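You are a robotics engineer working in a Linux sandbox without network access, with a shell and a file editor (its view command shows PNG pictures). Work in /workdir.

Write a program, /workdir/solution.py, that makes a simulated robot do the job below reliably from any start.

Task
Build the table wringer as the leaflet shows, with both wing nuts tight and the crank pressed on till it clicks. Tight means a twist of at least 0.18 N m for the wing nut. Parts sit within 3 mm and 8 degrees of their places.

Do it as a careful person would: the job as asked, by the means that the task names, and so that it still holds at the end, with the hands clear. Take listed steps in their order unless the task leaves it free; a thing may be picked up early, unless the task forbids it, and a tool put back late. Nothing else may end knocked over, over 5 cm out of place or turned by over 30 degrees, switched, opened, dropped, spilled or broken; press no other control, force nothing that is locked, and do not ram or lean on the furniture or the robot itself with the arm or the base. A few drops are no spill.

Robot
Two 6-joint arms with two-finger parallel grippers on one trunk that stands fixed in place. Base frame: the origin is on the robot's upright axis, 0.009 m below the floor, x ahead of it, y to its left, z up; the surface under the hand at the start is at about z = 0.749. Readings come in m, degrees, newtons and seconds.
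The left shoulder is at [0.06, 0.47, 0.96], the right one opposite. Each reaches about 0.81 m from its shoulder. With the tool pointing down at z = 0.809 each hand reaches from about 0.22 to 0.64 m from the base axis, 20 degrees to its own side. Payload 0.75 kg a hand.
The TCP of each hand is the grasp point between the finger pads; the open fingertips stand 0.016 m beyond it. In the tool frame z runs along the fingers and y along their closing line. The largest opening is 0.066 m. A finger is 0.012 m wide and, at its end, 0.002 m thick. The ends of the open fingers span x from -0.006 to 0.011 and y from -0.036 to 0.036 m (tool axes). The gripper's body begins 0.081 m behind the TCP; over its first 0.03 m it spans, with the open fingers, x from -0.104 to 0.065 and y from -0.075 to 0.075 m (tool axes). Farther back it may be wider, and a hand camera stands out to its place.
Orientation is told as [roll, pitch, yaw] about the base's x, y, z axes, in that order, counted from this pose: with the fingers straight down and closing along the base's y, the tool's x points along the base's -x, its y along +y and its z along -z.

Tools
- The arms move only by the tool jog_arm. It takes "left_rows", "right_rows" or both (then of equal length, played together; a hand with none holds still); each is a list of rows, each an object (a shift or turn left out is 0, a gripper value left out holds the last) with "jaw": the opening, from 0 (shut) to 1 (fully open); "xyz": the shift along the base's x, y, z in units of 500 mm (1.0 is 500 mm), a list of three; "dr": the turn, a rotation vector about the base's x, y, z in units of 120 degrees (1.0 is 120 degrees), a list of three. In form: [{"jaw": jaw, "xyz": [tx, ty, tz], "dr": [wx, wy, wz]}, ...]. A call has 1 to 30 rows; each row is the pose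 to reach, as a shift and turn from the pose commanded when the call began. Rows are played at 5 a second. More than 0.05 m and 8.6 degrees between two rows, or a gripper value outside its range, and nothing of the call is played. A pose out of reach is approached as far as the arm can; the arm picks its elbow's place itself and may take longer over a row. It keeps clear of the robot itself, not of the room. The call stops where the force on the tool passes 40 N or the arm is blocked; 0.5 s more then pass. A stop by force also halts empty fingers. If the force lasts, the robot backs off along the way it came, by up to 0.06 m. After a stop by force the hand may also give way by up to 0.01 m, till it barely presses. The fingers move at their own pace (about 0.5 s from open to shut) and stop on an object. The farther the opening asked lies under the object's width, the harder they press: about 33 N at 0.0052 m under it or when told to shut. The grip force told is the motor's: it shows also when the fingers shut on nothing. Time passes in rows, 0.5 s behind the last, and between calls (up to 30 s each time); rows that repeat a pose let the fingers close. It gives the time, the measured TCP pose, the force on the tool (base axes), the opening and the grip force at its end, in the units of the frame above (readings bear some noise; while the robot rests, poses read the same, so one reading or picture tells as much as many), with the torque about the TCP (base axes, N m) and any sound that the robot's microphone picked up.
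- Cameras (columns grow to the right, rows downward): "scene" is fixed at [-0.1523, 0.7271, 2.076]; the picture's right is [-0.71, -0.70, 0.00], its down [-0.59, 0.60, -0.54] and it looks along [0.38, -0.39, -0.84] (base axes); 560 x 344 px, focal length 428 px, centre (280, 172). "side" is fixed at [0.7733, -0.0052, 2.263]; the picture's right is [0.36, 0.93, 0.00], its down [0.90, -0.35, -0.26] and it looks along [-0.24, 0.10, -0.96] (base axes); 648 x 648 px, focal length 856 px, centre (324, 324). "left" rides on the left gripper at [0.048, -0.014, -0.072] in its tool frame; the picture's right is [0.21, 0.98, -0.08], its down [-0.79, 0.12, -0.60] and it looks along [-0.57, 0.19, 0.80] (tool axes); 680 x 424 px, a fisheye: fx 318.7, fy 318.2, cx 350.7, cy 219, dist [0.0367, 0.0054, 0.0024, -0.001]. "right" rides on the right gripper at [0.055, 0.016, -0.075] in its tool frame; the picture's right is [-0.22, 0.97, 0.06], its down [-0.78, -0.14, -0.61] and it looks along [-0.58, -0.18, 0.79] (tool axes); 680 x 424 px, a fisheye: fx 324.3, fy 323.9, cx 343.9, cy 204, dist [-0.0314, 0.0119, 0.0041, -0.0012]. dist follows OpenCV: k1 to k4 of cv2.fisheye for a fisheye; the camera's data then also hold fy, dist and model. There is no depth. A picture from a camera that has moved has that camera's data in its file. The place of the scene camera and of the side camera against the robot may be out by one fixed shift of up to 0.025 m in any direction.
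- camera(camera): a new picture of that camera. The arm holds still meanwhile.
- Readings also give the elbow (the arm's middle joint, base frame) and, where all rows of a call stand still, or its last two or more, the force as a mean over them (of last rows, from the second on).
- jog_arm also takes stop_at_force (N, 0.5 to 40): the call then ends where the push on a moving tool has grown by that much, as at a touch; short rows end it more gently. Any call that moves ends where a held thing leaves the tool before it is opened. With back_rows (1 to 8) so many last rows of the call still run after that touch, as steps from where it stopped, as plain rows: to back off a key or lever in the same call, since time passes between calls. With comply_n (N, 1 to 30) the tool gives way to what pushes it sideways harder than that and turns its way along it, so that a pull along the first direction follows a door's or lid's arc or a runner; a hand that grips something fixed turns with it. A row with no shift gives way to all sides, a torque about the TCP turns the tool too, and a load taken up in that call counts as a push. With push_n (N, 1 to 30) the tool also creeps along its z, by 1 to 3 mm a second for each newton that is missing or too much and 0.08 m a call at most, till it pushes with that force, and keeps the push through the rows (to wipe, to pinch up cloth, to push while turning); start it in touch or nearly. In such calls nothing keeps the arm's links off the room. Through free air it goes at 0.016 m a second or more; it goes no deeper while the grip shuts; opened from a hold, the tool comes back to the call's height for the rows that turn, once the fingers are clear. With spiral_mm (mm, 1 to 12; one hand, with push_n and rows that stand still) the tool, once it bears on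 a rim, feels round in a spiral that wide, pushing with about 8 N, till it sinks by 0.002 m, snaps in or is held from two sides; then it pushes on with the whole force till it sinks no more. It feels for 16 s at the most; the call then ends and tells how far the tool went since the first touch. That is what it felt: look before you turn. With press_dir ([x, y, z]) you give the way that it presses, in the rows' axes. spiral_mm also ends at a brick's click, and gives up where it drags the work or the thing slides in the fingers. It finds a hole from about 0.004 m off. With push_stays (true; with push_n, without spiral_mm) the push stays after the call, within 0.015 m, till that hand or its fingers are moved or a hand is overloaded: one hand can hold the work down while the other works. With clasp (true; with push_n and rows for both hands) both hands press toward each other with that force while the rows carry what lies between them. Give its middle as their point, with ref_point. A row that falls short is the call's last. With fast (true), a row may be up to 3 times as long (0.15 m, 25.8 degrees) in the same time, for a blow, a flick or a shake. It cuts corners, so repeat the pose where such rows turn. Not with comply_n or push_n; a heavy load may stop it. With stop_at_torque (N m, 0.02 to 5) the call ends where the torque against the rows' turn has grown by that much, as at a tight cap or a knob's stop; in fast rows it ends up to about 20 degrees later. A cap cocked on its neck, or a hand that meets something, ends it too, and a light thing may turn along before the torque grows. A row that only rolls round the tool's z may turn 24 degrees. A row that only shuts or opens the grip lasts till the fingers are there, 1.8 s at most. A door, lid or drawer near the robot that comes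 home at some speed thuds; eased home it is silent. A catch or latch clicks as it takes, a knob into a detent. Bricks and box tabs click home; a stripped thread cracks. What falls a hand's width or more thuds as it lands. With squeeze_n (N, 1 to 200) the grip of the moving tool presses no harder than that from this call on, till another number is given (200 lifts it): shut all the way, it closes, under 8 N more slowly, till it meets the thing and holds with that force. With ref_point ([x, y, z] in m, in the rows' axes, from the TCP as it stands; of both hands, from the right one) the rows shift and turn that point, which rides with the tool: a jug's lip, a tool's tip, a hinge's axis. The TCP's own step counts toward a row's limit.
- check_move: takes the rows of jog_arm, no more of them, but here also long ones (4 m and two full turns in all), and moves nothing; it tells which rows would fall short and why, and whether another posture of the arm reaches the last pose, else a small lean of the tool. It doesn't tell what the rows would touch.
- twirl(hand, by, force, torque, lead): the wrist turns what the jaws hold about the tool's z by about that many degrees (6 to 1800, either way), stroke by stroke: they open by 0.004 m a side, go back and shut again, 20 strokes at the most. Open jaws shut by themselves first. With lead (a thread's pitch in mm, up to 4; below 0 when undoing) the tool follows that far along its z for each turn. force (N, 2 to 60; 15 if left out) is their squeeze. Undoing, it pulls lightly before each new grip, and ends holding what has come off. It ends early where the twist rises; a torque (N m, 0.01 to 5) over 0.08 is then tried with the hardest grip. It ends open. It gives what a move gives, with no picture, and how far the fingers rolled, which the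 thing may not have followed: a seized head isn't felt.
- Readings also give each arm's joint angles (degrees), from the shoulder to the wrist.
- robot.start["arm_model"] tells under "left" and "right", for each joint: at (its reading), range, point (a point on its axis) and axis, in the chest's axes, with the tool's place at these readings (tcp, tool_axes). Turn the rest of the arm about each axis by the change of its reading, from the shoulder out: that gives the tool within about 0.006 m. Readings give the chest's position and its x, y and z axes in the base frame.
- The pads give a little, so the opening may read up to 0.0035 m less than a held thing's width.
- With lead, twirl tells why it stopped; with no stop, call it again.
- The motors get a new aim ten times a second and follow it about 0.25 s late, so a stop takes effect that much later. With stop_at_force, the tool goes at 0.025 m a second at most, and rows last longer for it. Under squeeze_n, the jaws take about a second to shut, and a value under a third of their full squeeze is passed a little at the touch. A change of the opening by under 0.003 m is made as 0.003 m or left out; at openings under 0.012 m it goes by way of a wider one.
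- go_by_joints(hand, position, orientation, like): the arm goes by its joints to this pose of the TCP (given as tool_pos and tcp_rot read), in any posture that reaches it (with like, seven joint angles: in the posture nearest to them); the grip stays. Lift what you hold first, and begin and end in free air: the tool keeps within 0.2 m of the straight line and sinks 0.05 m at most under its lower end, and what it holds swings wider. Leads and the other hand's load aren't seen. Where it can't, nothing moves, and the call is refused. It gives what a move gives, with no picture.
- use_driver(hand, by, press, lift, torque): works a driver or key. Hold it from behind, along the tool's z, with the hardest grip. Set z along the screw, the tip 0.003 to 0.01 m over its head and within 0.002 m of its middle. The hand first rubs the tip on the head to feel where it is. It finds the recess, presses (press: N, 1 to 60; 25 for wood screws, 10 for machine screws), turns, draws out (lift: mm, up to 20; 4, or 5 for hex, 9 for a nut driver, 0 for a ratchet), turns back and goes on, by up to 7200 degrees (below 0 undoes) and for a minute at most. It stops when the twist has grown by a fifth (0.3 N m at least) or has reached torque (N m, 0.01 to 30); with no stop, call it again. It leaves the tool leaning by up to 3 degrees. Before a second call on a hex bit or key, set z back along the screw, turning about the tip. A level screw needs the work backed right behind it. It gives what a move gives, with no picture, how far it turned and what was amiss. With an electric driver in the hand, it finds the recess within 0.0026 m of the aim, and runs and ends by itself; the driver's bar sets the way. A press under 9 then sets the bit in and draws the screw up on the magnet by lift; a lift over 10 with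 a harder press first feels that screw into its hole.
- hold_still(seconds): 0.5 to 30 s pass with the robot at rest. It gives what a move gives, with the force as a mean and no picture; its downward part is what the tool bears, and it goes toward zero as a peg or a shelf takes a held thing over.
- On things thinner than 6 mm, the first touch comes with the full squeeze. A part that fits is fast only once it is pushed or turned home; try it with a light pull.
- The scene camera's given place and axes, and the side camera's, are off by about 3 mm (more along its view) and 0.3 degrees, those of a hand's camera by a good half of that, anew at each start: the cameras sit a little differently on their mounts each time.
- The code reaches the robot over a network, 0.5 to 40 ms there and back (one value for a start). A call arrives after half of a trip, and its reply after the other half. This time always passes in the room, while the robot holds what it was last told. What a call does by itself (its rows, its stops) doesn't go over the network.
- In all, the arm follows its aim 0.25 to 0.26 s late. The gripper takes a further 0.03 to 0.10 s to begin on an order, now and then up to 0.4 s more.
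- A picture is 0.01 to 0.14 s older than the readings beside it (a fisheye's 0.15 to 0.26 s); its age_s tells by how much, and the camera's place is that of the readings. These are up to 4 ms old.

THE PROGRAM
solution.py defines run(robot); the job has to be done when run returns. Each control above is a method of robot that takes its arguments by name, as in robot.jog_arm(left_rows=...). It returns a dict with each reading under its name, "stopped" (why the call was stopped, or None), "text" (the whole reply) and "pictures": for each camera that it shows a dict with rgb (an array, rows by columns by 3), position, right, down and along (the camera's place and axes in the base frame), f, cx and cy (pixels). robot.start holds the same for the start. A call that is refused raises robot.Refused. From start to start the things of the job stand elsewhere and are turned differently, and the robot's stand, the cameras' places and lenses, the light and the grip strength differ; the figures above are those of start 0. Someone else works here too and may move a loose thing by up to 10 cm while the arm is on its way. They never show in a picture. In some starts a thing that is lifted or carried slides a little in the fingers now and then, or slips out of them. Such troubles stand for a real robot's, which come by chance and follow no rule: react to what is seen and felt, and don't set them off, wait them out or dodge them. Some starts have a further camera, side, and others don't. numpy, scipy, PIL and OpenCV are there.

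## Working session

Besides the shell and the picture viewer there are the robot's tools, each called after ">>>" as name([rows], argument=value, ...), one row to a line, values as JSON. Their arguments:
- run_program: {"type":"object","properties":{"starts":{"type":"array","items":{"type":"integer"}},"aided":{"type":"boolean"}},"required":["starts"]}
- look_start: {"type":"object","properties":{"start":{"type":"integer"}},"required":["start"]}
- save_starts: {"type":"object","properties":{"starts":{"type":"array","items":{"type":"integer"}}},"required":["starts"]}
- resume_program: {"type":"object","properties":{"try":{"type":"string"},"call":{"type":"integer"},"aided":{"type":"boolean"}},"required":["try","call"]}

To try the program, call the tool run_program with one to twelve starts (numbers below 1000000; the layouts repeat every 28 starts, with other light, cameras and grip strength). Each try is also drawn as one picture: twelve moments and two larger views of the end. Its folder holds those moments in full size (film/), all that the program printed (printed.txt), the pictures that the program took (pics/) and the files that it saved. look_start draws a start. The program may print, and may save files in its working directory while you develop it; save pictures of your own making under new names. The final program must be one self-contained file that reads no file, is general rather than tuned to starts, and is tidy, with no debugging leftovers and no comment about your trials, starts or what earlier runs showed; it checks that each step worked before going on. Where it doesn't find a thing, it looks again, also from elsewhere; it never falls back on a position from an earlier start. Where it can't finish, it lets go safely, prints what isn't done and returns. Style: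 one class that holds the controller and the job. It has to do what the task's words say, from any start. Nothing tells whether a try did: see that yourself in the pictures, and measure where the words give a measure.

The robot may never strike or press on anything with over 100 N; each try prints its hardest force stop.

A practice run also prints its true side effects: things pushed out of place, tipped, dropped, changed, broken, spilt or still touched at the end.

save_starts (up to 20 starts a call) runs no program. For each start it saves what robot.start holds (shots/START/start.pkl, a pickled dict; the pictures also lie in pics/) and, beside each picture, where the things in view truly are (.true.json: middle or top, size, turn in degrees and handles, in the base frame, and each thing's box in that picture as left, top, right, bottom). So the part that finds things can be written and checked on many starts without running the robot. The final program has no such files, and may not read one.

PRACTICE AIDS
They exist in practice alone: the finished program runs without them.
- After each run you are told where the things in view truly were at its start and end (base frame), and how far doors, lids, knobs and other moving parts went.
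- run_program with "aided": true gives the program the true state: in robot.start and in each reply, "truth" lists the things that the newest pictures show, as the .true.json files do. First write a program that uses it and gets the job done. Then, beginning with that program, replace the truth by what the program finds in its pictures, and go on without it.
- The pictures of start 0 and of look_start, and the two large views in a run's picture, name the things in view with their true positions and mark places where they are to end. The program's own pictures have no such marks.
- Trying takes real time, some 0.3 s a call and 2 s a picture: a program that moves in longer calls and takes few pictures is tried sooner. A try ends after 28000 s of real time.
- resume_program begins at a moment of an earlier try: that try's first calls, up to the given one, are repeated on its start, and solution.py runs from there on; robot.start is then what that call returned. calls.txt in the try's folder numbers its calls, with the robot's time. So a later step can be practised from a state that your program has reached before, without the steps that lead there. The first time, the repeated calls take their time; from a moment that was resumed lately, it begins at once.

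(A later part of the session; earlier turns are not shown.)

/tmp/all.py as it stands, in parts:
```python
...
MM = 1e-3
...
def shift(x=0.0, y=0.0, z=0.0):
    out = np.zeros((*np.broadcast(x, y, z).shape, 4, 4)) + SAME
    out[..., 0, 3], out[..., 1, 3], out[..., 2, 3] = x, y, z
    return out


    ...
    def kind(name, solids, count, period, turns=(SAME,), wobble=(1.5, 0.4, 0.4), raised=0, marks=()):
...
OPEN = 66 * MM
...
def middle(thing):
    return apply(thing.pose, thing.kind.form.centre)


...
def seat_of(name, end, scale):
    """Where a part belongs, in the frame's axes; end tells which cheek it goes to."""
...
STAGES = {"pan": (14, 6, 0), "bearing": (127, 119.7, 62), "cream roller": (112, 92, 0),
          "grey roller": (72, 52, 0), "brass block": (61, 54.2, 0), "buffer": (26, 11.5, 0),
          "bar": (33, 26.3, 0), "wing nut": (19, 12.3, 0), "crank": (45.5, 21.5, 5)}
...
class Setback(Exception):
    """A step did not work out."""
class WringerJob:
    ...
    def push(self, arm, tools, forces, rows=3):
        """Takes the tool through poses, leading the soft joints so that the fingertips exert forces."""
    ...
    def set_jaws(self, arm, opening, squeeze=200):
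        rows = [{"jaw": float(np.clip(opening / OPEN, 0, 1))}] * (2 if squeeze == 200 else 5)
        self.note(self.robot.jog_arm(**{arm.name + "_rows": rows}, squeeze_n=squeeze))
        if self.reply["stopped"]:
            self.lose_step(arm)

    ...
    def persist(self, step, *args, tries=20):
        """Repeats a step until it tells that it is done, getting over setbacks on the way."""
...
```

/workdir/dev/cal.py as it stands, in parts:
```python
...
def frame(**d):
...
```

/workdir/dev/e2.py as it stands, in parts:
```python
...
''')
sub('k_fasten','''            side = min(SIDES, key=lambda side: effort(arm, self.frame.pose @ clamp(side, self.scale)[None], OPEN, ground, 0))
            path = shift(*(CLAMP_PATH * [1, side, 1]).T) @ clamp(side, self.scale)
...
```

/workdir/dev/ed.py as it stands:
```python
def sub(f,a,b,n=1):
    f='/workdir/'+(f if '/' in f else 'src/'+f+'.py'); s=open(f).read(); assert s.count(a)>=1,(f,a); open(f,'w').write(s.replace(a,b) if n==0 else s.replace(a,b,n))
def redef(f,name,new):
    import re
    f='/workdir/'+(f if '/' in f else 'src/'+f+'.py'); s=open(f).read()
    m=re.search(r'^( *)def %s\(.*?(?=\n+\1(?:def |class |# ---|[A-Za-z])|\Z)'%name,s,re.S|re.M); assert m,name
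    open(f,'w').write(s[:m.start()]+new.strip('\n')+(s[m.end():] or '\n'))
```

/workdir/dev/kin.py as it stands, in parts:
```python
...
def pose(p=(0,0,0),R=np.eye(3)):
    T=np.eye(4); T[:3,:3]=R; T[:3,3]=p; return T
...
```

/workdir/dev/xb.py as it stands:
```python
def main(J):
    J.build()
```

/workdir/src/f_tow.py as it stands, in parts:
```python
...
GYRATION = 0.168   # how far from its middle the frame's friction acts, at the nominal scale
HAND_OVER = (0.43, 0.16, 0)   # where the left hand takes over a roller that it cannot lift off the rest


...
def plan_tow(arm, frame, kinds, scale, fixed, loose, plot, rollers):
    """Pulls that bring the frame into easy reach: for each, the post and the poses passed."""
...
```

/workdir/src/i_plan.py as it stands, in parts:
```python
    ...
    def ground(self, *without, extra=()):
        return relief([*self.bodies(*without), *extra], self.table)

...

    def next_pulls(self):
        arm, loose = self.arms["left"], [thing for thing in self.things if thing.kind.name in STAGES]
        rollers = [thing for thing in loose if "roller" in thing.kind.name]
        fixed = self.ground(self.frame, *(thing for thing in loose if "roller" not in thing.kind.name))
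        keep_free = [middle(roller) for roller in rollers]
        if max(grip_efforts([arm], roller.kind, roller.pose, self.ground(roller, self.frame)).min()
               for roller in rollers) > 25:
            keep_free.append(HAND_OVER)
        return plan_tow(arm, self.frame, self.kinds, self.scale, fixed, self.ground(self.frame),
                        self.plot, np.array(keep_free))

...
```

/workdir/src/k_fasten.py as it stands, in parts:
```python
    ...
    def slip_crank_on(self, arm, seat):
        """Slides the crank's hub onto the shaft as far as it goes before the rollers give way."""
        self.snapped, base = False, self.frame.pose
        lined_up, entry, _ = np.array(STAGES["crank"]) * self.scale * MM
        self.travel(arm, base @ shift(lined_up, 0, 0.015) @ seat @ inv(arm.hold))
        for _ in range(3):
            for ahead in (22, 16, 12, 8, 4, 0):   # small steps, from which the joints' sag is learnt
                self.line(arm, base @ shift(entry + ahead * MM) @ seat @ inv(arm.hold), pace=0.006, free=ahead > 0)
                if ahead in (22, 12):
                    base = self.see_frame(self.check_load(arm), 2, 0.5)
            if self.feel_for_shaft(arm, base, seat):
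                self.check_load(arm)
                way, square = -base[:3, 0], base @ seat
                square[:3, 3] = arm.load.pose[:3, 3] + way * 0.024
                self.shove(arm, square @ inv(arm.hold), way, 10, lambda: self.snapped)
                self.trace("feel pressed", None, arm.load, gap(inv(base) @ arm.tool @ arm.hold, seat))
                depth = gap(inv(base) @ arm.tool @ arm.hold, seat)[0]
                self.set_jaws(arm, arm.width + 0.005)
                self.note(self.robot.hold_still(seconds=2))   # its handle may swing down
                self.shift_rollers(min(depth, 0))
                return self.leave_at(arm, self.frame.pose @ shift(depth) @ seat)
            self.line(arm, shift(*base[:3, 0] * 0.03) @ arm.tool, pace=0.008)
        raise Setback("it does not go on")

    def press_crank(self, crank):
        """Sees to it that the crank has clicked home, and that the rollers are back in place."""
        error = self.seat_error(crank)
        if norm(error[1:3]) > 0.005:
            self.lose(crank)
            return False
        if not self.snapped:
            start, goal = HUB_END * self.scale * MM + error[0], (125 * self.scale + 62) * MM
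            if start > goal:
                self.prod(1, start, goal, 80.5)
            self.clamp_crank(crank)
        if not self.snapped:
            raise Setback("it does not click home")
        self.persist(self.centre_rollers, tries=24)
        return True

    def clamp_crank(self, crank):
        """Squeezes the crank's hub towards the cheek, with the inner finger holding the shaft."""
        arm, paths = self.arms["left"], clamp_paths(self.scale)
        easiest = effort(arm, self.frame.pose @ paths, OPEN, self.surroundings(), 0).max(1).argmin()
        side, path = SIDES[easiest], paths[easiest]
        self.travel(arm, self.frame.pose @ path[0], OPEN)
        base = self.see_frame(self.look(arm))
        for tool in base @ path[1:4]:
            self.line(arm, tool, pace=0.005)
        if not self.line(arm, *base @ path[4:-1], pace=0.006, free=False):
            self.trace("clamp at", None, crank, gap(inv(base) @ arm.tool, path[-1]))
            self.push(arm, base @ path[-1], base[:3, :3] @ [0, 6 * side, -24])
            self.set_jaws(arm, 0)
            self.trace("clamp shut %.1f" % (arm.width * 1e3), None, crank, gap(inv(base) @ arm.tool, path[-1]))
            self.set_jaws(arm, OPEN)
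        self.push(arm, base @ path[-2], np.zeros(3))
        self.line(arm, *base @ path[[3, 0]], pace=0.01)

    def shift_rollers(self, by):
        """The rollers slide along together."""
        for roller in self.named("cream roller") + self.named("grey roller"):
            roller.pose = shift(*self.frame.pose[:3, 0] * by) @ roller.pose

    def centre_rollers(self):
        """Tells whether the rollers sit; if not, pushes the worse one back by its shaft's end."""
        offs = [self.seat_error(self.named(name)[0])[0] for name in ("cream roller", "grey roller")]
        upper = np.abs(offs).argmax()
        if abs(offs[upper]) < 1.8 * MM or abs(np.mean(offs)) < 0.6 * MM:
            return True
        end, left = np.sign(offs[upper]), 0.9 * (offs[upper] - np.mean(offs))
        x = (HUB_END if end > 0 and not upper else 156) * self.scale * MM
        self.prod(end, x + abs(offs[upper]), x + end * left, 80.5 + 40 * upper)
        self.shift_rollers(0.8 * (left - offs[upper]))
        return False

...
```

View /workdir/dev/a.png

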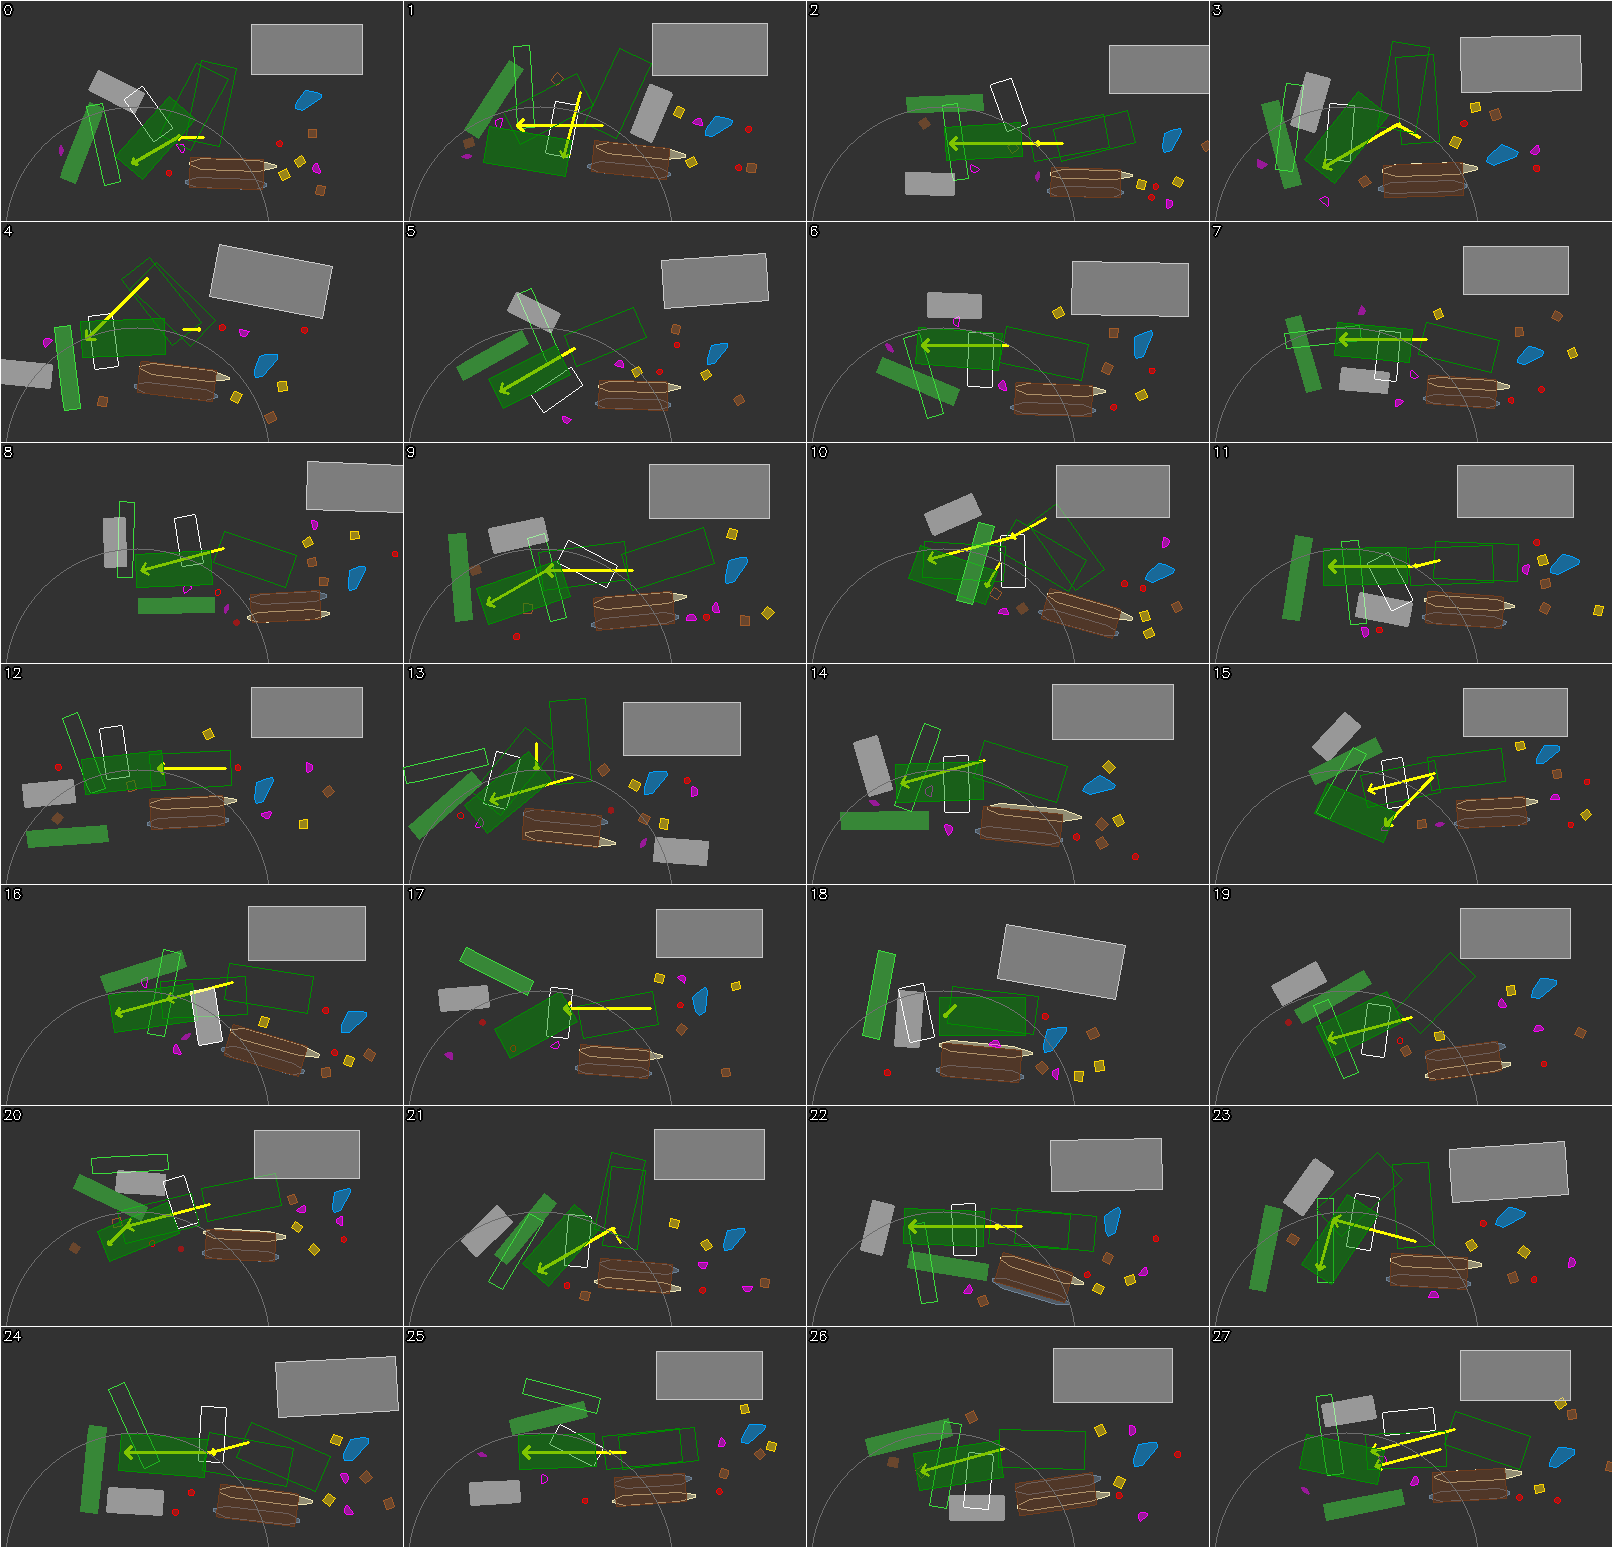

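```bash
cd /workdir/dev && python - <<'E'
from ed import *
redef('i_plan','next_pulls','''
    def next_pulls(self):
        loose = [thing for thing in self.things if thing.kind.name in STAGES]
        rollers = [thing for thing in loose if "roller" in thing.kind.name]
        fixed = self.ground(self.frame, *(thing for thing in loose if "roller" not in thing.kind.name))
        return plan_tow(self.arms["left"], self.frame, self.kinds, self.scale, fixed,
                        self.ground(self.frame), self.plot, np.array([middle(t) for t in rollers]))
''')
sub('f_tow','HAND_OVER = (0.43, 0.16, 0)   # where the left hand takes over a roller that it cannot lift off the rest\n','')
E
grep -H -A1 "clamp\|snap" ../runs/05*/out.txt | grep -v "^--" | grep "clamp\|snap" | cut -c9-190 | head -40; ./lo 055_start12 880 925 | cut -c1-170
```

```text
051_start0/out.txt: 922 1370   clamp at crank [-0.2  1.2  6.5 -0.2  0.3  0.1] T eng 17.6 yz [ -2. -30.] tilt 96 cream -5.5 grey -2.1
051_start0/out.txt: 924 1378   TEXT heard: snap
051_start0/out.txt: 924 1378   clamp shut 55.5 crank [-6.9  2.8 -0.1 -0.6  3.1 -2.2] T eng 21.9 yz [ -2.5 -26. ] tilt 90 cream -7.6 grey -5.0
055_start12/out.txt: 911 1402   clamp at crank [ 0.   0.2  4.6  0.3 -0.1 -0.3] T eng 19.5 yz [ -4.7 -27.9] tilt 91 cream -8.9 grey -8.0
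055_start12/out.txt: 913 1409   clamp shut 54.5 crank [-5.4 -5.   1.5 -0.   2.1  0.6] T eng 20.5 yz [ -4.7 -25.9] tilt 90 cream -8.9 grey -9.0
055_start12/out.txt: 928 1434   clamp at crank [ 0.  -1.3  4.5 -0.1  0.2  0. ] T eng 19.5 yz [ -2.7 -27.9] tilt 92 cream -8.9 grey -9.0
055_start12/out.txt: 930 1441   clamp shut 54.3 crank [-5.8 -3.8 -0.1 -0.1  2.3  0.7] T eng 20.5 yz [ -2.7 -25.9] tilt 90 cream -8.9 grey -9.0
055_start12/out.txt: 945 1466   clamp at crank [-0.2 -1.8  4.3  0.2  0.2 -0.1] T eng 15.5 yz [ -0.7 -30.9] tilt 98 cream -8.9 grey -9.0
055_start12/out.txt: 947 1473   clamp shut 53.9 crank [-5.6 -4.4 -0.5 -0.2  1.  -0.1] T eng 20.5 yz [ -1.7 -25.9] tilt 90 cream -8.9 grey -9.0
055_start12/out.txt: 974 1514   clamp at crank [30.  16.5  3.5  0.3  0.1  3.4] T eng 15.5 yz [ -0.7 -31.9] tilt 99 cream -8.9 grey -9.0
055_start12/out.txt: 976 1517   clamp shut 0.0 crank [ -2.9  12.8 -28.1   3.8   2.2   0.7] T eng 15.5 yz [ -0.7 -31.9] tilt 99 cream -8.9 grey -9.0
055_start12/out.txt:1003 1559   clamp at crank [-0.3 -0.7  4.5  0.   0.2 -0.4] T eng 14.5 yz [ -0.8 -31.9] tilt 99 cream -8.9 grey -8.0
055_start12/out.txt:1005 1566   clamp shut 54.2 crank [-5.4 -3.7 -0.7  0.2  2.1  0.3] T eng 19.5 yz [ -0.7 -25.9] tilt 90 cream -8.9 grey -8.0
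055_start12/out.txt:1020 1592   clamp at crank [-0.  -2.2  3.6  0.1 -0.1 -0.6] T eng 18.5 yz [ -0.7 -27.9] tilt 92 cream -8.9 grey -8.0
055_start12/out.txt:1022 1599   clamp shut 54.3 crank [-5.6 -3.9 -1.   0.3  2.3  0.3] T eng 19.5 yz [ -0.7 -25.9] tilt 90 cream -8.9 grey -8.0
055_start12/out.txt:1037 1625   clamp at crank [ 0.5 -1.3  5.7  0.1 -0.2 -0.2] T eng 18.5 yz [ -0.7 -27.9] tilt 92 cream -8.9 grey -8.0
055_start12/out.txt:1039 1632   clamp shut 53.8 crank [-4.6 -1.6  3.2 -0.3  1.8  0.1] T eng 19.5 yz [ -0.7 -25.9] tilt 90 cream -8.9 grey -8.0
055_start12/out.txt:1054 1657   clamp at crank [ 0.4 -2.   4.5  0.4 -0.  -0.5] T eng 16.5 yz [ -0.7 -30.9] tilt 97 cream -8.9 grey -8.0
055_start12/out.txt:1056 1664   clamp shut 54.2 crank [-5.5 -3.6 -1.1  0.3  2.   0.3] T eng 19.5 yz [ -0.7 -25.9] tilt 90 cream -8.9 grey -8.0
055_start12/out.txt:1071 1689   clamp at crank [ 0.3 -1.5  4.5  0.2 -0.1  0.1] T eng 16.5 yz [ -0.7 -30.9] tilt 97 cream -8.9 grey -8.0
055_start12/out.txt:1073 1696   clamp shut 54.2 crank [-5.6 -3.7 -1.4  0.2  2.   0.5] T eng 19.5 yz [ -0.7 -25.9] tilt 90 cream -8.9 grey -8.0
055_start12/out.txt:1088 1721   clamp at crank [-0.1 -1.8  4.6  0.3 -0.2 -0.2] T eng 18.5 yz [ -0.7 -27.9] tilt 92 cream -8.9 grey -8.0
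055_start12/out.txt:1090 1728   clamp shut 54.2 crank [-6.  -3.7 -1.   0.3  1.9  0.4] T eng 19.5 yz [ -1.7 -25.9] tilt 90 cream -8.9 grey -8.0
055_start7/out.txt: 839 1256   clamp at crank [-0.1 -1.6  4.9 -0.1 -0.1  0. ] T eng 18.1 yz [ -0.2 -27.3] tilt 94 cream -8.4 grey -6.3
055_start7/out.txt: 841 1263   TEXT heard: snap
055_start7/out.txt: 841 1263   clamp shut 51.0 crank [-7.5 -3.1  0.3  0.1  2.3  0.4] T eng 20.7 yz [  1.3 -25.3] tilt 90 cream -7.5 grey -6.3
 0 0 == checkpoint find cpu 1
 881 1353 frame frame s48 w47 n276 [0.5 -1.5 0.3 -0.3 0 0.5] 
 881 1353 seated crank s11 w12 n107 [1 10.7 -0.7 -8.2 -42.9 -0.1] 
 883 1356 frame frame s42 w38 n349 [-0.5 -0.8 1.4 -0.4 0 -0.1] 
 883 1356 seated crank s22 w17 n102 [-0.3 11.8 -0.1 -9.8 -43.7 0.2] 
 883 1356 SEAT crank [12.3 0.5 0.4 0 9.7 -2.6] [7.9 -0.8 -8.1] tilt 103 yaw -30.0 z [0.727, 0.83]
 885 1361 frame frame s42 w41 n146 [0.1 1.3 -1.1 -0.1 0.1 -0.1] 
 885 1361 seated crank s15 w14 n73 [-0.1 -0.6 0 1.1 -50.7 3.2] 
 887 1365 frame frame s38 w23 n339 [-0.2 1 -1.2 0.2 0.1 0 ] 
 887 1365 seated crank s23 w14 n109 [1.1 5.1 -0.5 2.4 -56.8 8 ] 
 887 1365 SEAT crank [12.3 0.2 -0.2 0 9.7 -2.3] [7.9 -0.8 -8.1] tilt 103 yaw -30.0 z [0.727, 0.83]
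 889 1368 frame frame s45 w44 n401 [-0.6 -1.1 -1.7 -0.1 0 0 ] 
 896 1378 prod F2.5 r-1/4 frame [14.3 0.6 0.2 -0.2 -0.4 -0.2] T eng 12.5 yz [-1.8 -33.9] tilt 103 cream -1.9 grey -2.0
 897 1380 prod F5.0 r7/7 frame [13.3 0.3 0.2 -0.2 -0.2 -0.2] T eng 12.5 yz [-3.8 -33.9] tilt 103 cream -1.9 grey -2.0
 898 1381 prod F7.2 r10/10 frame [12.6 1.2 -1.2 -0.2 0 0 ] T eng 13.5 yz [-3.8 -33.9] tilt 103 cream -1.9 grey -2.0
 899 1382 prod F9.5 r13/14 frame [11.6 1.8 -2 0.1 0 -0.2] T eng 13.5 yz [-2.8 -33.9] tilt 103 cream -1.9 grey -3.0
 900 1383 prod F11.8 r17/17 frame [10.5 1.9 -2.2 0.1 -0.1 -0.3] T eng 12.5 yz [-2.8 -33.9] tilt 102 cream -2.9 grey -3.0
 901 1384 prod F13.8 r16/17 frame [9.2 1.8 -2 0.4 0.3 -0.2] T eng 12.5 yz [-2.8 -32.9] tilt 101 cream -3.9 grey -4.0
 902 1385 prod F15.4 r17/17 frame [7.6 0.9 -1.4 0.3 0.1 -0.5] T eng 12.5 yz [-4.8 -32.9] tilt 100 cream -4.9 grey -5.0
 903 1386 prod F16.6 r14/15 frame [-7.5 -8.5 2.4 0 0.2 -2.4] T eng 20.5 yz [-6.7 -25.9] tilt 90 cream -8.9 grey -9.0
 904 1388 prod 11.3 frame [-6.8 -9.6 4.8 -0.6 -0.4 -2.6] T eng 20.5 yz [-6.7 -26.9] tilt 90 cream -8.9 grey -9.0
 907 1394 frame frame s41 w38 n449 [-0.5 -0.2 -4.3 0.2 0 -0.1] 
 911 1402 clamp at crank [0 0.2 4.6 0.3 -0.1 -0.3] T eng 19.5 yz [-4.7 -27.9] tilt 91 cream -8.9 grey -8.0
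 913 1409 clamp shut 54.5 crank [-5.4 -5 1.5 0 2.1 0.6] T eng 20.5 yz [-4.7 -25.9] tilt 90 cream -8.9 grey -9.0
 916 1414 SETBACK it does not click home
 920 1418 frame frame s46 w43 n246 [-1 0.6 -2 0.1 0 0.1] 
 920 1418 seated crank s37 w29 n108 [-0.5 -17.7 1.8 7.7 -3.2 2.9] 
 920 1418 SEAT crank [-6.7 0.7 2 0 1 1.5] [-7.1 -2.7 -1.1] tilt 92 yaw -25.0 z [0.742, 0.828]
 922 1422 frame frame s40 w38 n160 [-1 1.6 -2.1 -0.1 0.1 -0.1] 
 922 1422 seated crank s24 w13 n74 [-0.9 -3.4 0.1 -1.9 -4.1 4 ] 
 922 1422 SEAT crank [-6 0.4 1.7 0 1.7 1.3] [-7.1 -2.7 -1.1] tilt 92 yaw -25.0 z [0.742, 0.828]
 924 1426 frame frame s47 w36 n393 [-0.7 0.2 -2.4 0.3 -0.2 -0.1] 
Stopped at crank: it does not click home Not done: crank
```

```bash
cd /workdir/dev && ./lo 055_start12 862 880 | cut -c1-170; ./lo 055_start7 815 870 | cut -c1-170 | grep -v "frame frame"
```

```text
 0 0 == checkpoint find cpu 1
 862 1326 feel 0.5 d1.0 crank [21.6 0.6 0.4 -0.4 0.4 0 ] T eng 0.4 yz [18.2 -18.9] tilt 91 cream 1.1 grey -0.0
 863 1328 feel 1.2 d1.0 crank [20.2 0.6 0.1 -0.3 0.3 0 ] T eng 1.4 yz [18.2 -18.9] tilt 91 cream 1.1 grey -0.0
 864 1330 feel 0.5 d1.0 crank [16.7 -0.4 1.1 0 0.6 -0.3] T eng 5.4 yz [17.2 -18.9] tilt 91 cream 1.1 grey -0.0
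 865 1332 feel 0.5 d1.1 crank [15 -0.4 0.7 -0.1 0.4 -0.1] T eng 6.4 yz [17.2 -18.9] tilt 91 cream 0.1 grey -0.0
 866 1334 feel 0.5 d1.2 crank [12.7 -0.7 0.5 -0.1 0.4 -0.2] T eng 8.4 yz [17.2 -18.9] tilt 91 cream 0.1 grey -0.0
 867 1335 feel 0.5 d1.3 crank [10.9 -0.9 0.6 -0.1 0.4 -0.2] T eng 10.4 yz [17.2 -18.9] tilt 91 cream 0.1 grey 0.0
 868 1337 feel 0.5 d1.4 crank [7.7 -0.9 0.7 0.1 0.6 -0.3] T eng 13.4 yz [16.2 -18.9] tilt 91 cream 0.1 grey 0.0
 869 1337 load crank s40 w32 n87 [0.2 -0.2 -0.3 0 0.1 0.1] dw -0.6
 870 1339 prod F2.5 r9/11 frame [23.2 -0.5 -0.4 -0.1 0.2 -0.3] T eng 14.4 yz [16.2 -18.9] tilt 91 cream 0.1 grey 0.0
 871 1340 prod F4.7 r10/12 frame [18.9 -0.6 -0.1 0.1 0.2 -0.2] T eng 18.4 yz [16.2 -18.9] tilt 91 cream 0.1 grey 0.0
 872 1341 prod F6.0 r10/12 frame [17.6 -0.4 -0.2 -0.4 -0.1 -0.2] T eng 19.4 yz [16.2 -17.9] tilt 90 cream 0.1 grey 0.0
 873 1342 prod F8.2 r14/16 frame [16.8 -0.3 0 -0.3 -0.1 -0.2] T eng 19.4 yz [17.2 -17.9] tilt 90 cream -0.9 grey -1.0
 874 1343 prod F10.5 r17/18 frame [16.2 0.2 0.4 -0.3 -0.1 -0.1] T eng 19.4 yz [17.2 -17.9] tilt 90 cream -0.9 grey -2.0
 875 1345 feel pressed crank [0 -0.2 1.4 -0.3 -0.2 -0.1] T eng 19.4 yz [17.2 -17.9] tilt 90 cream -1.9 grey -2.0
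Stopped at crank: it does not click home Not done: crank
 0 0 == checkpoint find cpu 1
 815 1222 feel 1.2 d1.1 crank [16.3 -0.5 1.6 -0.3 0.1 0.2] T eng 0.4 yz [9.6 -22.3] tilt 88 cream -3.0 grey -0.9
 816 1223 feel 0.5 d1.1 crank [10.6 0.7 2.1 0.1 0.4 -0.4] T eng 6.2 yz [10.6 -21.3] tilt 89 cream -3.0 grey -1.9
 817 1225 feel 0.5 d1.1 crank [5.3 -0.1 1.5 -0.2 0.2 -0.2] T eng 10.9 yz [8.9 -22.3] tilt 89 cream -3.0 grey -1.9
 818 1225 load crank s37 w26 n19 [-0.1 0.1 -0.1 0.5 0.4 -0.3] dw -1.1
 819 1226 prod F2.5 r6/8 frame [21.4 0.1 0.2 0 0.2 -0.1] T eng 14.0 yz [8.7 -22.3] tilt 89 cream -3.0 grey -1.9
 820 1228 prod F4.2 r7/8 frame [16.9 -0.1 -0.4 0.2 0.5 -0.2] T eng 19.0 yz [7.9 -22.3] tilt 90 cream -3.0 grey -1.9
 821 1229 prod F5.5 r11/12 frame [15.9 0.2 -0.1 -0.1 0.4 0.6] T eng 19.4 yz [8.8 -23.3] tilt 90 cream -3.0 grey -2.2
 822 1230 prod F7.7 r11/12 frame [15.5 0.4 -0.1 -0.1 0.4 0.5] T eng 19.4 yz [8.5 -23.3] tilt 90 cream -4.0 grey -2.2
 823 1231 prod F10.1 r12/13 frame [14.7 1 -0.5 0.1 0.4 0.5] T eng 19.8 yz [9.4 -23.3] tilt 90 cream -4.0 grey -3.2
 824 1232 prod F12.4 r15/16 frame [10.8 0.3 -0.4 0.1 0.6 0 ] T eng 19.4 yz [8.9 -23.3] tilt 90 cream -8.4 grey -6.3
 825 1234 feel pressed crank [-7.6 0.6 1.4 0.2 0.6 0.2] T eng 19.4 yz [8.9 -23.3] tilt 90 cream -8.4 grey -6.3
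 831 1241 seated crank s43 w43 n95 [0.9 3.1 1.2 -12.6 -22.2 -0.3] 
 831 1241 SEAT crank [-4.5 0.8 1.9 0 3.8 -2.1] [-6.4 -0.2 -2 ] tilt 93 yaw -176.0 z [0.74, 0.823]
 833 1244 seated crank s40 w36 n65 [0.6 2.8 -0.1 -11.6 -22.9 -0.1] 
 833 1244 SEAT crank [-4.5 0.8 1.9 0 3.6 -2 ] [-6.4 -0.2 -2 ] tilt 93 yaw -176.0 z [0.74, 0.823]
 839 1256 clamp at crank [-0.1 -1.6 4.9 -0.1 -0.1 0 ] T eng 18.1 yz [-0.2 -27.3] tilt 94 cream -8.4 grey -6.3
 841 1263 TEXT heard: snap
 841 1263 clamp shut 51.0 crank [-7.5 -3.1 0.3 0.1 2.3 0.4] T eng 20.7 yz [1.3 -25.3] tilt 90 cream -7.5 grey -6.3
 846 1270 seated cream s16 w14 n82 [0.2 1.3 0.3 0.1 -0.1 0.5] 
 848 1273 seated cream s19 w19 n67 [0.6 1.4 0.8 -0.8 0.3 -0.4] 
 850 1276 seated cream s16 w18 n40 [0.3 1.1 0.5 0.2 -0.1 0.1] 
 852 1280 seated cream s13 w16 n32 [-0.7 1.5 1.7 -0.2 0.1 -0.4] 
 852 1280 SETBACK it is not seen at its seat
Traceback (most recent call last):
 File "solution.py", line 2750, in run
 try: main(J)
 ~~~~^^^
 File "solution.py", line 2755, in main
 J.build()
 ~~~~~~~^^
 File "solution.py", line 2662, in build
 self.persist(*steps[0][1:])
 ~~~~~~~~~~~~^^^^^^^^^^^^^^^
 File "solution.py", line 2605, in persist
 if step(*args):
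 ~~~~^^^^^^^
 File "solution.py", line 2649, in fit_part
 thing.placed = thing.seated = finish(thing)
 ~~~~~~^^^^^^^
 File "solution.py", line 2537, in press_crank
 self.persist(self.centre_rollers, tries=24)
 ~~~~~~~~~~~~^^^^^^^^^^^^^^^^^^^^^^^^^^^^^^^
 File "solution.py", line 2605, in persist
 if step(*args):
 ~~~~^^^^^^^
 File "solution.py", line 2565, in centre_rollers
 offs = [self.seat_error(self.named(name)[0])[0] for name in ("cream roller", "grey roller")]
 ~~~~~~~~~~~~~~~^^^^^^^^^^^^^^^^^^^^^
 File "solution.py", line 2285, in seat_error
 for pose in thing.pose @ turns), key=lambda found: found.score)
 ~~~~~~~~~~~^~~~~~~
ValueError: matmul: Input operand 0 does not have enough dimensions (has 0, gufunc core with signature (n?,k),(k,m?)->(n?,m?) requires 1)
 856 1286 == checkpoint end cpu 149
```

```bash
cd /workdir/dev && python - <<'E'
from ed import *
sub('k_fasten','''        if not self.snapped:
            raise Setback("it does not click home")
        self.persist(self.centre_rollers, tries=24)
''','''        self.persist(self.centre_rollers)   # pushed to their stop, they leave it no room to click
        if not self.snapped:
            raise Setback("it does not click home")
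''')
sub('k_fasten','way, 10, lambda','way, 7, lambda')
redef('k_fasten','shift_rollers','''
    def shift_rollers(self, by):
        """The rollers slide along together, and a crank that is on goes with them."""
        for thing in self.things:
            if thing.placed and thing.kind.name in ("cream roller", "grey roller", "crank"):
                thing.pose = shift(*self.frame.pose[:3, 0] * by) @ thing.pose
''')
E
cat ../src/h_look.py
```

```text
    # ------------------------------------------------------------ looking

    def snap(self, arm):
        """Takes a picture once the arm is at rest; the camera's place tells where it has got to."""
        time.sleep(0.25)
        picture = self.robot.camera(camera=arm.name)["pictures"][arm.name]
        lens, camera = camera_of(picture)
        arm.joints = postures(arm.name, camera @ inv(arm.mount))
        arm.tool = biased(arm.name, arm.bias, arm.joints)
        return Record(hand=arm.name, lens=lens, joints=arm.joints, rgb=picture["rgb"], width=arm.width)

    def develop(self, view):
        arm = self.arms[view.hand]
        view.mount, view.blurred = arm.lens_shift @ arm.mount, {}
        view.pose = biased(arm.name, arm.bias, view.joints) @ view.mount
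        view.light = blur((view.rgb / np.float32(255)) ** 2.2, 0.7)
        view.odds = paint_odds(view.rgb, arm.tint)
        view.clear = clear_field(view.lens, view.rgb.shape[:2], view.mount, view.width)
        return view

    def look(self, arm):
        return self.develop(self.snap(arm))

    def tune_camera(self, arm, views):
        """Learns a camera's colour cast, and its true place from the open fingers in its view."""
        arm.tint = table_tint([view.rgb for view in views])
        for view in views[:4]:
            self.develop(view)
            view.pose, view.clear = view.mount, np.ones_like(view.clear)
        prior = expect(shape(finger_solids(views[0].width / MM), 1.0), SAME, (2, 2, 2, 0.1, 0.1, 0.1))
        arm.lens_shift = shift(*-fit(views[:4], prior, (), hunt(views[0], prior)).pose[:3, 3])

    def survey(self):
        """Views of the whole table from high up."""
        views = []
        for arm in self.arms.values():
            taken = []
            for outlook in OUTLOOKS:
                self.go_aloft(arm, outlook)
                taken.append(self.snap(arm))
            self.go_aloft(arm, PARKED)
            if arm.tint is None:
                self.tune_camera(arm, taken)
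            views += map(self.develop, taken)
        return views

    def inspect(self, spot, distance=0.2, ignoring=(), away_from=(), hands=HANDS):
        """A view of a spot from about a distance, from elsewhere than the given views."""
        ground, blocking, options = self.ground(), self.bodies(*ignoring), []
        way, slope, roll, far = np.reshape(np.meshgrid(
            np.arange(0, 360, 30), (12, 32, 52), np.arange(0, 360, 45), (1, 1.35, 1.8)), (4, -1))
        cameras = shift(*spot) @ rz(way) @ ry(slope) @ shift(z=distance * far) @ DOWN @ rz(roll)
        eyes = cameras[:, :3, 3]
        hidden = sum(cast_all([(form, shift(*-spot - aside) @ pose) for form, pose in blocking],
                              unit(eyes - spot))[0] < 1 for aside in SPOT_CORNERS)
        again = sum(np.exp(-8 * norm(unit(eyes - spot) - unit(view.pose[:3, 3] - spot)) ** 2)
                    for view in away_from)
        for arm in (self.arms[hand] for hand in hands):
            tools = cameras @ rx(-12) @ inv(arm.mount)
            clear = headroom(ground, apply_each(tools, finger_points(OPEN)))[:, 3] > 0.015
            cost = (effort(arm, tools, OPEN, ground, 0) + 4 * far + 2 * hidden + 6 * again + np.abs(slope - 25) / 20
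                    + np.where(clear, norm(solve(arm, tools) - arm.joints) / 60, np.inf))
            options.append((cost.min() + 2 * (arm is not self.busy), arm, tools[cost.argmin()]))
        cost, arm, tool = min(options, key=lambda option: option[0])
        if np.isinf(cost):
            raise Setback("no camera can get to see it")
        self.travel(arm, tool, OPEN)
        return self.look(arm)

    def sight(self, view, pose, anchor, reaches=(6, 3, 2)):
        prior = expect(self.frame.kind.form, pose, (25, 25, 25, 4, 4, 4), view.pose, view.pose[:3, 3])
        found = fit([view], prior, reaches=reaches)
        if found.score > 0.33 and found.count > 120:
            seen = inv(view.pose) @ found.pose
            seen[:3, 3] /= self.scale
            play = np.diag(np.repeat([MM, np.radians(0.2)], 3) ** 2)
            weights = np.linalg.inv(np.linalg.cholesky(np.linalg.inv(found.firmness) + play))
            return [Record(hand=view.hand, joints=view.joints, mount=view.mount, seen=seen,
                           weights=weights, anchor=anchor, pose=found.pose,
                           worth=found.score ** 3 * found.count)]
        return []

    def recalibrate(self, views=()):
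        start = [*self.arms["left"].bias, *self.arms["right"].bias, self.table / MM, self.scale * 100]
        x, self.frame.pose, self.residuals = adjust(self.sightings, start)
        self.arms["left"].bias, self.arms["right"].bias = x[:22].reshape(2, 11)
        self.table, self.scale = x[22] * MM, x[23] / 100
        for view in views:
            view.pose = biased(view.hand, self.arms[view.hand].bias, view.joints) @ view.mount

    def find_frame(self, views):
        self.frame = Record(kind=make_kinds(1.0)["frame"])
        spots = grid(0.015, self.table).reshape(-1, 3)
        rough = []
        for view in views:
            guess = sweep([view], self.frame.kind.form, np.eye(4), spots, range(0, 180, 10), 1)[0]
            if guess.score > 0.4:
                rough += self.sight(view, guess.pose, None, (25, 15, 10, 6, 3, 2))
        anchor = level(max(rough, key=lambda item: item.worth).pose, self.table)
        for item in rough:
            item.anchor = anchor
            if item.pose[:3, 0] @ anchor[:3, 0] < 0:
                item.seen, item.pose = item.seen @ rz(180), item.pose @ rz(180)
        self.sightings = [item for item in rough if norm(gap(item.pose, anchor) * [3, 3, 3, 1, 1, 1]) < 0.35]
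        for _ in range(2):
            self.recalibrate(views)
            self.frame.kind = make_kinds(self.scale)["frame"]
            self.sightings = []
            for view in views:
                prior = expect(self.frame.kind.form, self.frame.pose, (4, 4, 4, 1.2, 1.2, 0.8), view.pose, view.pose[:3, 3])
                self.sightings += self.sight(view, stepped(prior, hunt(view, prior)), self.frame.pose)
        self.recalibrate(views)

    def bodies(self, *without):
        return [(thing.kind.form, thing.pose) for thing in self.things
                if thing.pose is not None and not any(thing is other for other in without)]

    def named(self, name):
        return [thing for thing in self.things if thing.kind.name == name]

    def search_large(self, views, thing, lies=1):
        """The finds of a large thing in the views, the likeliest first."""
        kind, grey = self.kinds[thing.kind.name], self.named("grey roller")[0]
        spots = grid(np.clip(kind.form.radius / 12, 0.005, 0.015), self.table)
        spots, yaws, sizes = spots[within(spots, self.plot, 0)], np.arange(0, kind.period, 5), [kind]
        for other in self.things:
            if other is not thing and other.pose is not None and other.kind.name != "rest":
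                spots = spots[berth(spots, corners_of(other)) > 0.012]
        if kind.name == "cream roller" and thing.last_seen is None:   # it shares the grey one's rest
            beside = [(x, side * y, 0) for x in range(-12, 13, 4) for y in (68, 72, 76) for side in SIDES]
            spots = apply(level(grey.pose, self.table), np.array(beside) * self.scale * MM)
            yaws = heading(grey.pose[:3, 0]) + np.arange(-2, 3)
        if kind.name == "leaflet":
            spots, yaws = spots[spots[:, 0] > self.plot[0, 3]], np.arange(-110, -69, 5)
            sizes = [make_kinds(scale)["leaflet"] for scale in (0.92, 0.98, 1.04)]
        finds = [found for size in sizes for lie in size.lies[:lies]
                 for found in find_large(views, size, lie, spots, yaws, self.bodies(thing))]
        return sorted(finds, key=lambda found: -found.score)

    def search_small(self, views, lies=1):
        """Looks closely at the busiest spots in the views until no small part is missing."""
        small = [thing for thing in self.things if thing.kind.small and not thing.placed]
        kinds, close = [kind for kind in self.kinds.values() if kind.small], []
        if all(thing.pose is not None for thing in small):
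            return
        spots = busy_spots(views, grid(0.005, self.table), self.plot, self.bodies())
        spots = spots[np.min([norm((spots - place)[:, :2]) for place in SHOULDER.values()], 0) < 0.76]
        spots = list(spots[:4 + 2 * sum(thing.pose is None for thing in small)])
        while spots and any(thing.pose is None for thing in small):
            spot = spots.pop(0)
            if any(berth(spot, corners_of(t)) < 0.006 for t in small if t.pose is not None):
                continue
            showing = [view for view in close if norm(view.pose[:3, 3] - spot) < 0.27
                       and unhidden(view, spot + 2.5 * SPOT_CORNERS, self.bodies(*small))[1].all()]
            close.append(showing[-1] if showing else self.inspect(spot))
            finds = identify(close[-1], kinds, lies, spot, self.bodies())[:1]
            if finds and 0.085 < finds[0].score < 0.17:
                close.append(self.inspect(spot, 0.15, away_from=close[-1:]))
                finds += identify(close[-1], kinds, lies, spot, self.bodies())[:1]
            for found in sorted(finds, key=lambda found: -found.score)[:1]:
                same = [thing for thing in small if thing.kind is found.kind]
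                away = [0 if t.pose is None else norm(middle(t) - middle(found)) for t in same]
                if np.mean([f.score for f in finds]) > 0.125 and min(away, default=1) < 0.13:
                    same[np.argmin(away)].pose = found.pose
                    same[np.argmin(away)].score = found.score

    def tell_ends(self, thing, views):
        """Settles which way round a long thing lies, looking at its ends if need be."""
        kind, others = thing.kind, self.bodies(thing)
        views = best_views(views, kind.form, thing.pose, others, 6)
        shown = sum((marks_shown(view, kind, thing.pose, others) for view in views), np.zeros((2, 2)))
        for end in (*SIDES, *SIDES, None):
            lead = np.subtract(*shown[0] / (shown[1] + 5))
            if end is None or shown[1].min() > 20 and abs(lead) > 0.2:
                break
            views.append(self.inspect(apply(thing.pose, [end * 0.14, 0, kind.marks.centre[2]]),
                                      ignoring=[thing], away_from=views[-2:]))
            shown += marks_shown(views[-1], kind, thing.pose, others)
        thing.pose = thing.pose @ rz(180 * (lead < 0))

    def map_table(self):
        """Finds the frame, calibrates the arms on it, and finds the table and all else on it."""
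        views = self.survey()
        self.find_frame(views)
        self.kinds = make_kinds(self.scale)
        self.capped_frame = shape(frame_solids() + bar_solids(POST_TOP), self.scale, 4)
        self.things = [self.frame] + [Record(kind=kind, pose=None, end=1, placed=False, seated=False, grudges=0, failures=0, last_seen=None)
                                      for kind in list(self.kinds.values())[1:] for _ in range(kind.count)]
        self.plot = find_table(views, self.frame.pose[:3, 3], self.table)
        for arm in self.arms.values():
            arm.tint = tint_within([view for view in views if view.hand == arm.name], self.plot)
        views = [self.develop(view) for view in views]
        for name, least in (("leaflet", -1), ("bar", 0.65), ("grey roller", 0.65), ("cream roller", 0.4),
                            ("pan", 0.65), ("crank", 0.65)):
            thing = self.named(name)[0]
            for found in self.search_large(views, thing)[:1]:
                if found.score > least:
                    thing.kind, thing.pose, thing.score = found.kind, found.pose, found.score
                else:
                    self.confirm_large(views, thing)
            if thing.pose is None and "roller" in name:
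                raise Setback(f"the {name} is nowhere to be seen")
            if name == "cream roller":
                self.named("rest")[0].pose = level((thing.pose + self.named("grey roller")[0].pose) / 2, self.table)
        for drum in find_clutter(views, grid(0.01, self.table), self.plot, self.bodies()):
            if all(berth(middle(drum), apply(pose, form.corners)) > 0.04 for form, pose in self.bodies()):
                self.things.append(drum)
        for lies in (1, 2):
            self.search_small(views, lies)
        for thing in self.things:
            if thing.pose is not None and thing.kind.marks:
                self.tell_ends(thing, views)
        return True

    def confirm_large(self, views, thing):
        """Looks more closely at the places where the views may show a large thing."""
        for guess in self.search_large(views, thing, 2)[:4]:
            view = self.inspect(middle(guess), 0.2 + thing.kind.form.radius / 2)
            for found in self.search_large([view], thing, 2)[:1]:
                if found.score > 0.6:
                    thing.pose, thing.score = found.pose, found.score
                    return [view]
        return []

    def search_again(self, thing):
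        """Looks for a lost part round its last place, and then all over the table."""
        views = []
        for wide in (False, False, True) if thing.last_seen is not None else (True,):
            views = self.survey() if wide else [self.inspect(thing.last_seen, 0.32, away_from=views)]
            if thing.kind.small:
                self.search_small(views, 4)
            else:
                views += self.confirm_large(views, thing)
            if thing.pose is not None:
                if thing.kind.marks:
                    self.tell_ends(thing, views)
                return
        raise Setback("it is nowhere to be seen")

    def lose(self, thing):
        thing.last_seen, thing.pose = np.append(middle(thing)[:2], self.table), None
        thing.grudges, thing.placed = 0, False

    def see_lying(self, view, thing, afresh):
        """Updates where a part lies from a view close over it."""
        kind, others = thing.kind, self.bodies(thing)
        slack = ((4, 7) if kind.small else (7, 3)) if afresh else (2, 2)
        finds = [track(view, lying(kind, thing.pose, *slack), others, 600)]
        if afresh and kind.small:
            spot = np.append(middle(thing)[:2], self.table)
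            for guess in identify(view, [kind], 4 if finds[0].score < 0.22 else 1, spot, others)[:1]:
                if norm(gap(nearest_twin(kind, guess.pose, finds[0].pose), finds[0].pose)) > 0.004:
                    finds.append(fit([view], lying(kind, guess.pose, 2, 4), others, reaches=(3, 2)))
        found = max(finds, key=lambda found: (found.score + found.weakest) * (6 + max(found.pose[2, :3] @ thing.pose[2, :3], 0)))
        self.trace("lying", view, thing, found)
        if found.score < 0.14 or found.weakest < 0.08:
            self.lose(thing)
            raise Setback("it is not where it was")
        thing.pose = nearest_twin(kind, found.pose, thing.pose)

    def see_frame(self, view, millimetres=3, degrees=1):
        """Where the frame is for the arm that took a view, with that arm's small errors."""
        bar = [thing for thing in self.named("bar") if thing.seated]
        form = self.capped_frame if bar else self.frame.kind.form
        prior = expect(form, self.frame.pose, (millimetres, millimetres, 2, 0.5, 0.5, degrees))
        found = track(view, prior, self.bodies(self.frame, *bar), 300 if millimetres < 4 else 1500)
        self.trace("frame", view, self.frame, found)
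        strayed = norm(gap(found.pose, self.frame.pose) * [1, 1, 0, 0, 0, 0.1]) > 0.008
        if found.score < 0.15 and found.count > 40 or strayed and millimetres < 4 and view.hand == "left":
            self.frame_astray = True
            raise Setback("the frame is not where it was")
        return found.pose

    def find_frame_again(self):
        """Looks for the frame from farther off; the parts that are in it have moved along."""
        frame, views, spots = self.frame, [], grid(0.01, self.table)
        wringer = [frame, *(thing for thing in self.things if thing.kind.name in STAGES and thing.placed)]
        spots = spots[norm(spots - frame.pose[:3, 3]) < 0.16]
        for _ in range(3):
            views.append(self.inspect(middle(frame), 0.3, wringer, views, ["left"]))
            finds = find_large(views[-1:], frame.kind, SAME, spots, heading(frame.pose[:3, 0]) + np.arange(-60, 61, 5),
                               self.bodies(*wringer))
            finds = [track(views[-1], lying(frame.kind, guess.pose, 6, 2), self.bodies(*wringer))
                     for guess in (frame, *finds)]
            found = max(finds, key=lambda found: found.score)
            self.trace("again", views[-1], frame, found)
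            if found.score > 0.22:
                motion, self.frame_astray = level(found.pose, self.table) @ inv(frame.pose), False
                for thing in wringer:
                    thing.pose = motion @ thing.pose
                return
        raise Setback("the frame is nowhere to be seen")

    def see_load(self, arm, view):
        """Updates how a part sits in the fingers, where it may have slid."""
        thing, tips = arm.load, arm.tool @ TIP
        slack = np.array([2.5, 0.5, 2.5, 4 if thing.kind.name in ("pan", "crank") else 1.2,
                          6 if thing.kind.small else 3, 1.5])
        slips = (-0.009, 0, 0.009)
        if thing.kind.name == "pan" and abs(arm.hold[0, 0]) > 0.7:   # its ends are out of view
            slack[0], slips = 0.3, (0,)
        finds = [track(view, expect(thing.kind.form, arm.tool @ shift(x) @ arm.hold, slack * more, tips, tips[:3, 3]),
                       self.bodies(thing), 800)
                 for x, more in ((0, 1), *((x, (1.3, 1, 2, 1, 1.5, 1)) for x in slips))]
        found = max(finds, key=lambda found: (found.score + found.weakest) * (1 + 0.25 * (found is finds[0])))
        self.trace("load", view, thing, found)
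        if found.score < 0.13:
            raise Setback("it has slipped in the fingers")
        thing.pose, arm.hold = found.pose, inv(arm.tool) @ found.pose
```

```bash
cd /workdir/dev && python - <<'E'
from ed import *
redef('k_fasten','shift_rollers','''
    def expect_rollers(self, offset):
        """Notes how far along the rollers have slid together, and with them a crank that is on."""
        for thing in self.things:
            name = thing.kind.name
            if name in ("cream roller", "grey roller", "crank") and thing.placed:
                thing.pose = self.frame.pose @ shift(offset) @ seat_of(name, 1, self.scale)
''')
sub('k_fasten','self.shift_rollers(min(depth, 0))','self.expect_rollers(min(depth - 2 * MM, 0))')
sub('k_fasten','self.shift_rollers(0.8 * (left - offs[upper]))','self.expect_rollers(0.2 * np.mean(offs))')
sub('k_fasten','''            self.set_jaws(arm, OPEN)
        self.push(arm, base @ path[-2]''','''            self.set_jaws(arm, OPEN)
            self.expect_rollers(-7 * MM)
        self.push(arm, base @ path[-2]''')
E
grep -n "^SIDES" ../src/*.py; ./mk dev/harness.py dev/xb.py; ls ../runs | tail -3; du -sh ../runs; df -h /workdir | tail -1
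```

```text
../src/c_parts.py:6:SIDES = (1, -1)
../src/g_move.py:9:SIDESTEPS = MM * np.array([(0, 0), (0, 0), (1, 0), (-1, 0), (0, 1), (0, -1), (2, 0), (-2, 0)])
055_start33
055_start37
055_start7
4.6G	../runs
/dev/vda        252G  6.4G   75G   8% /
```

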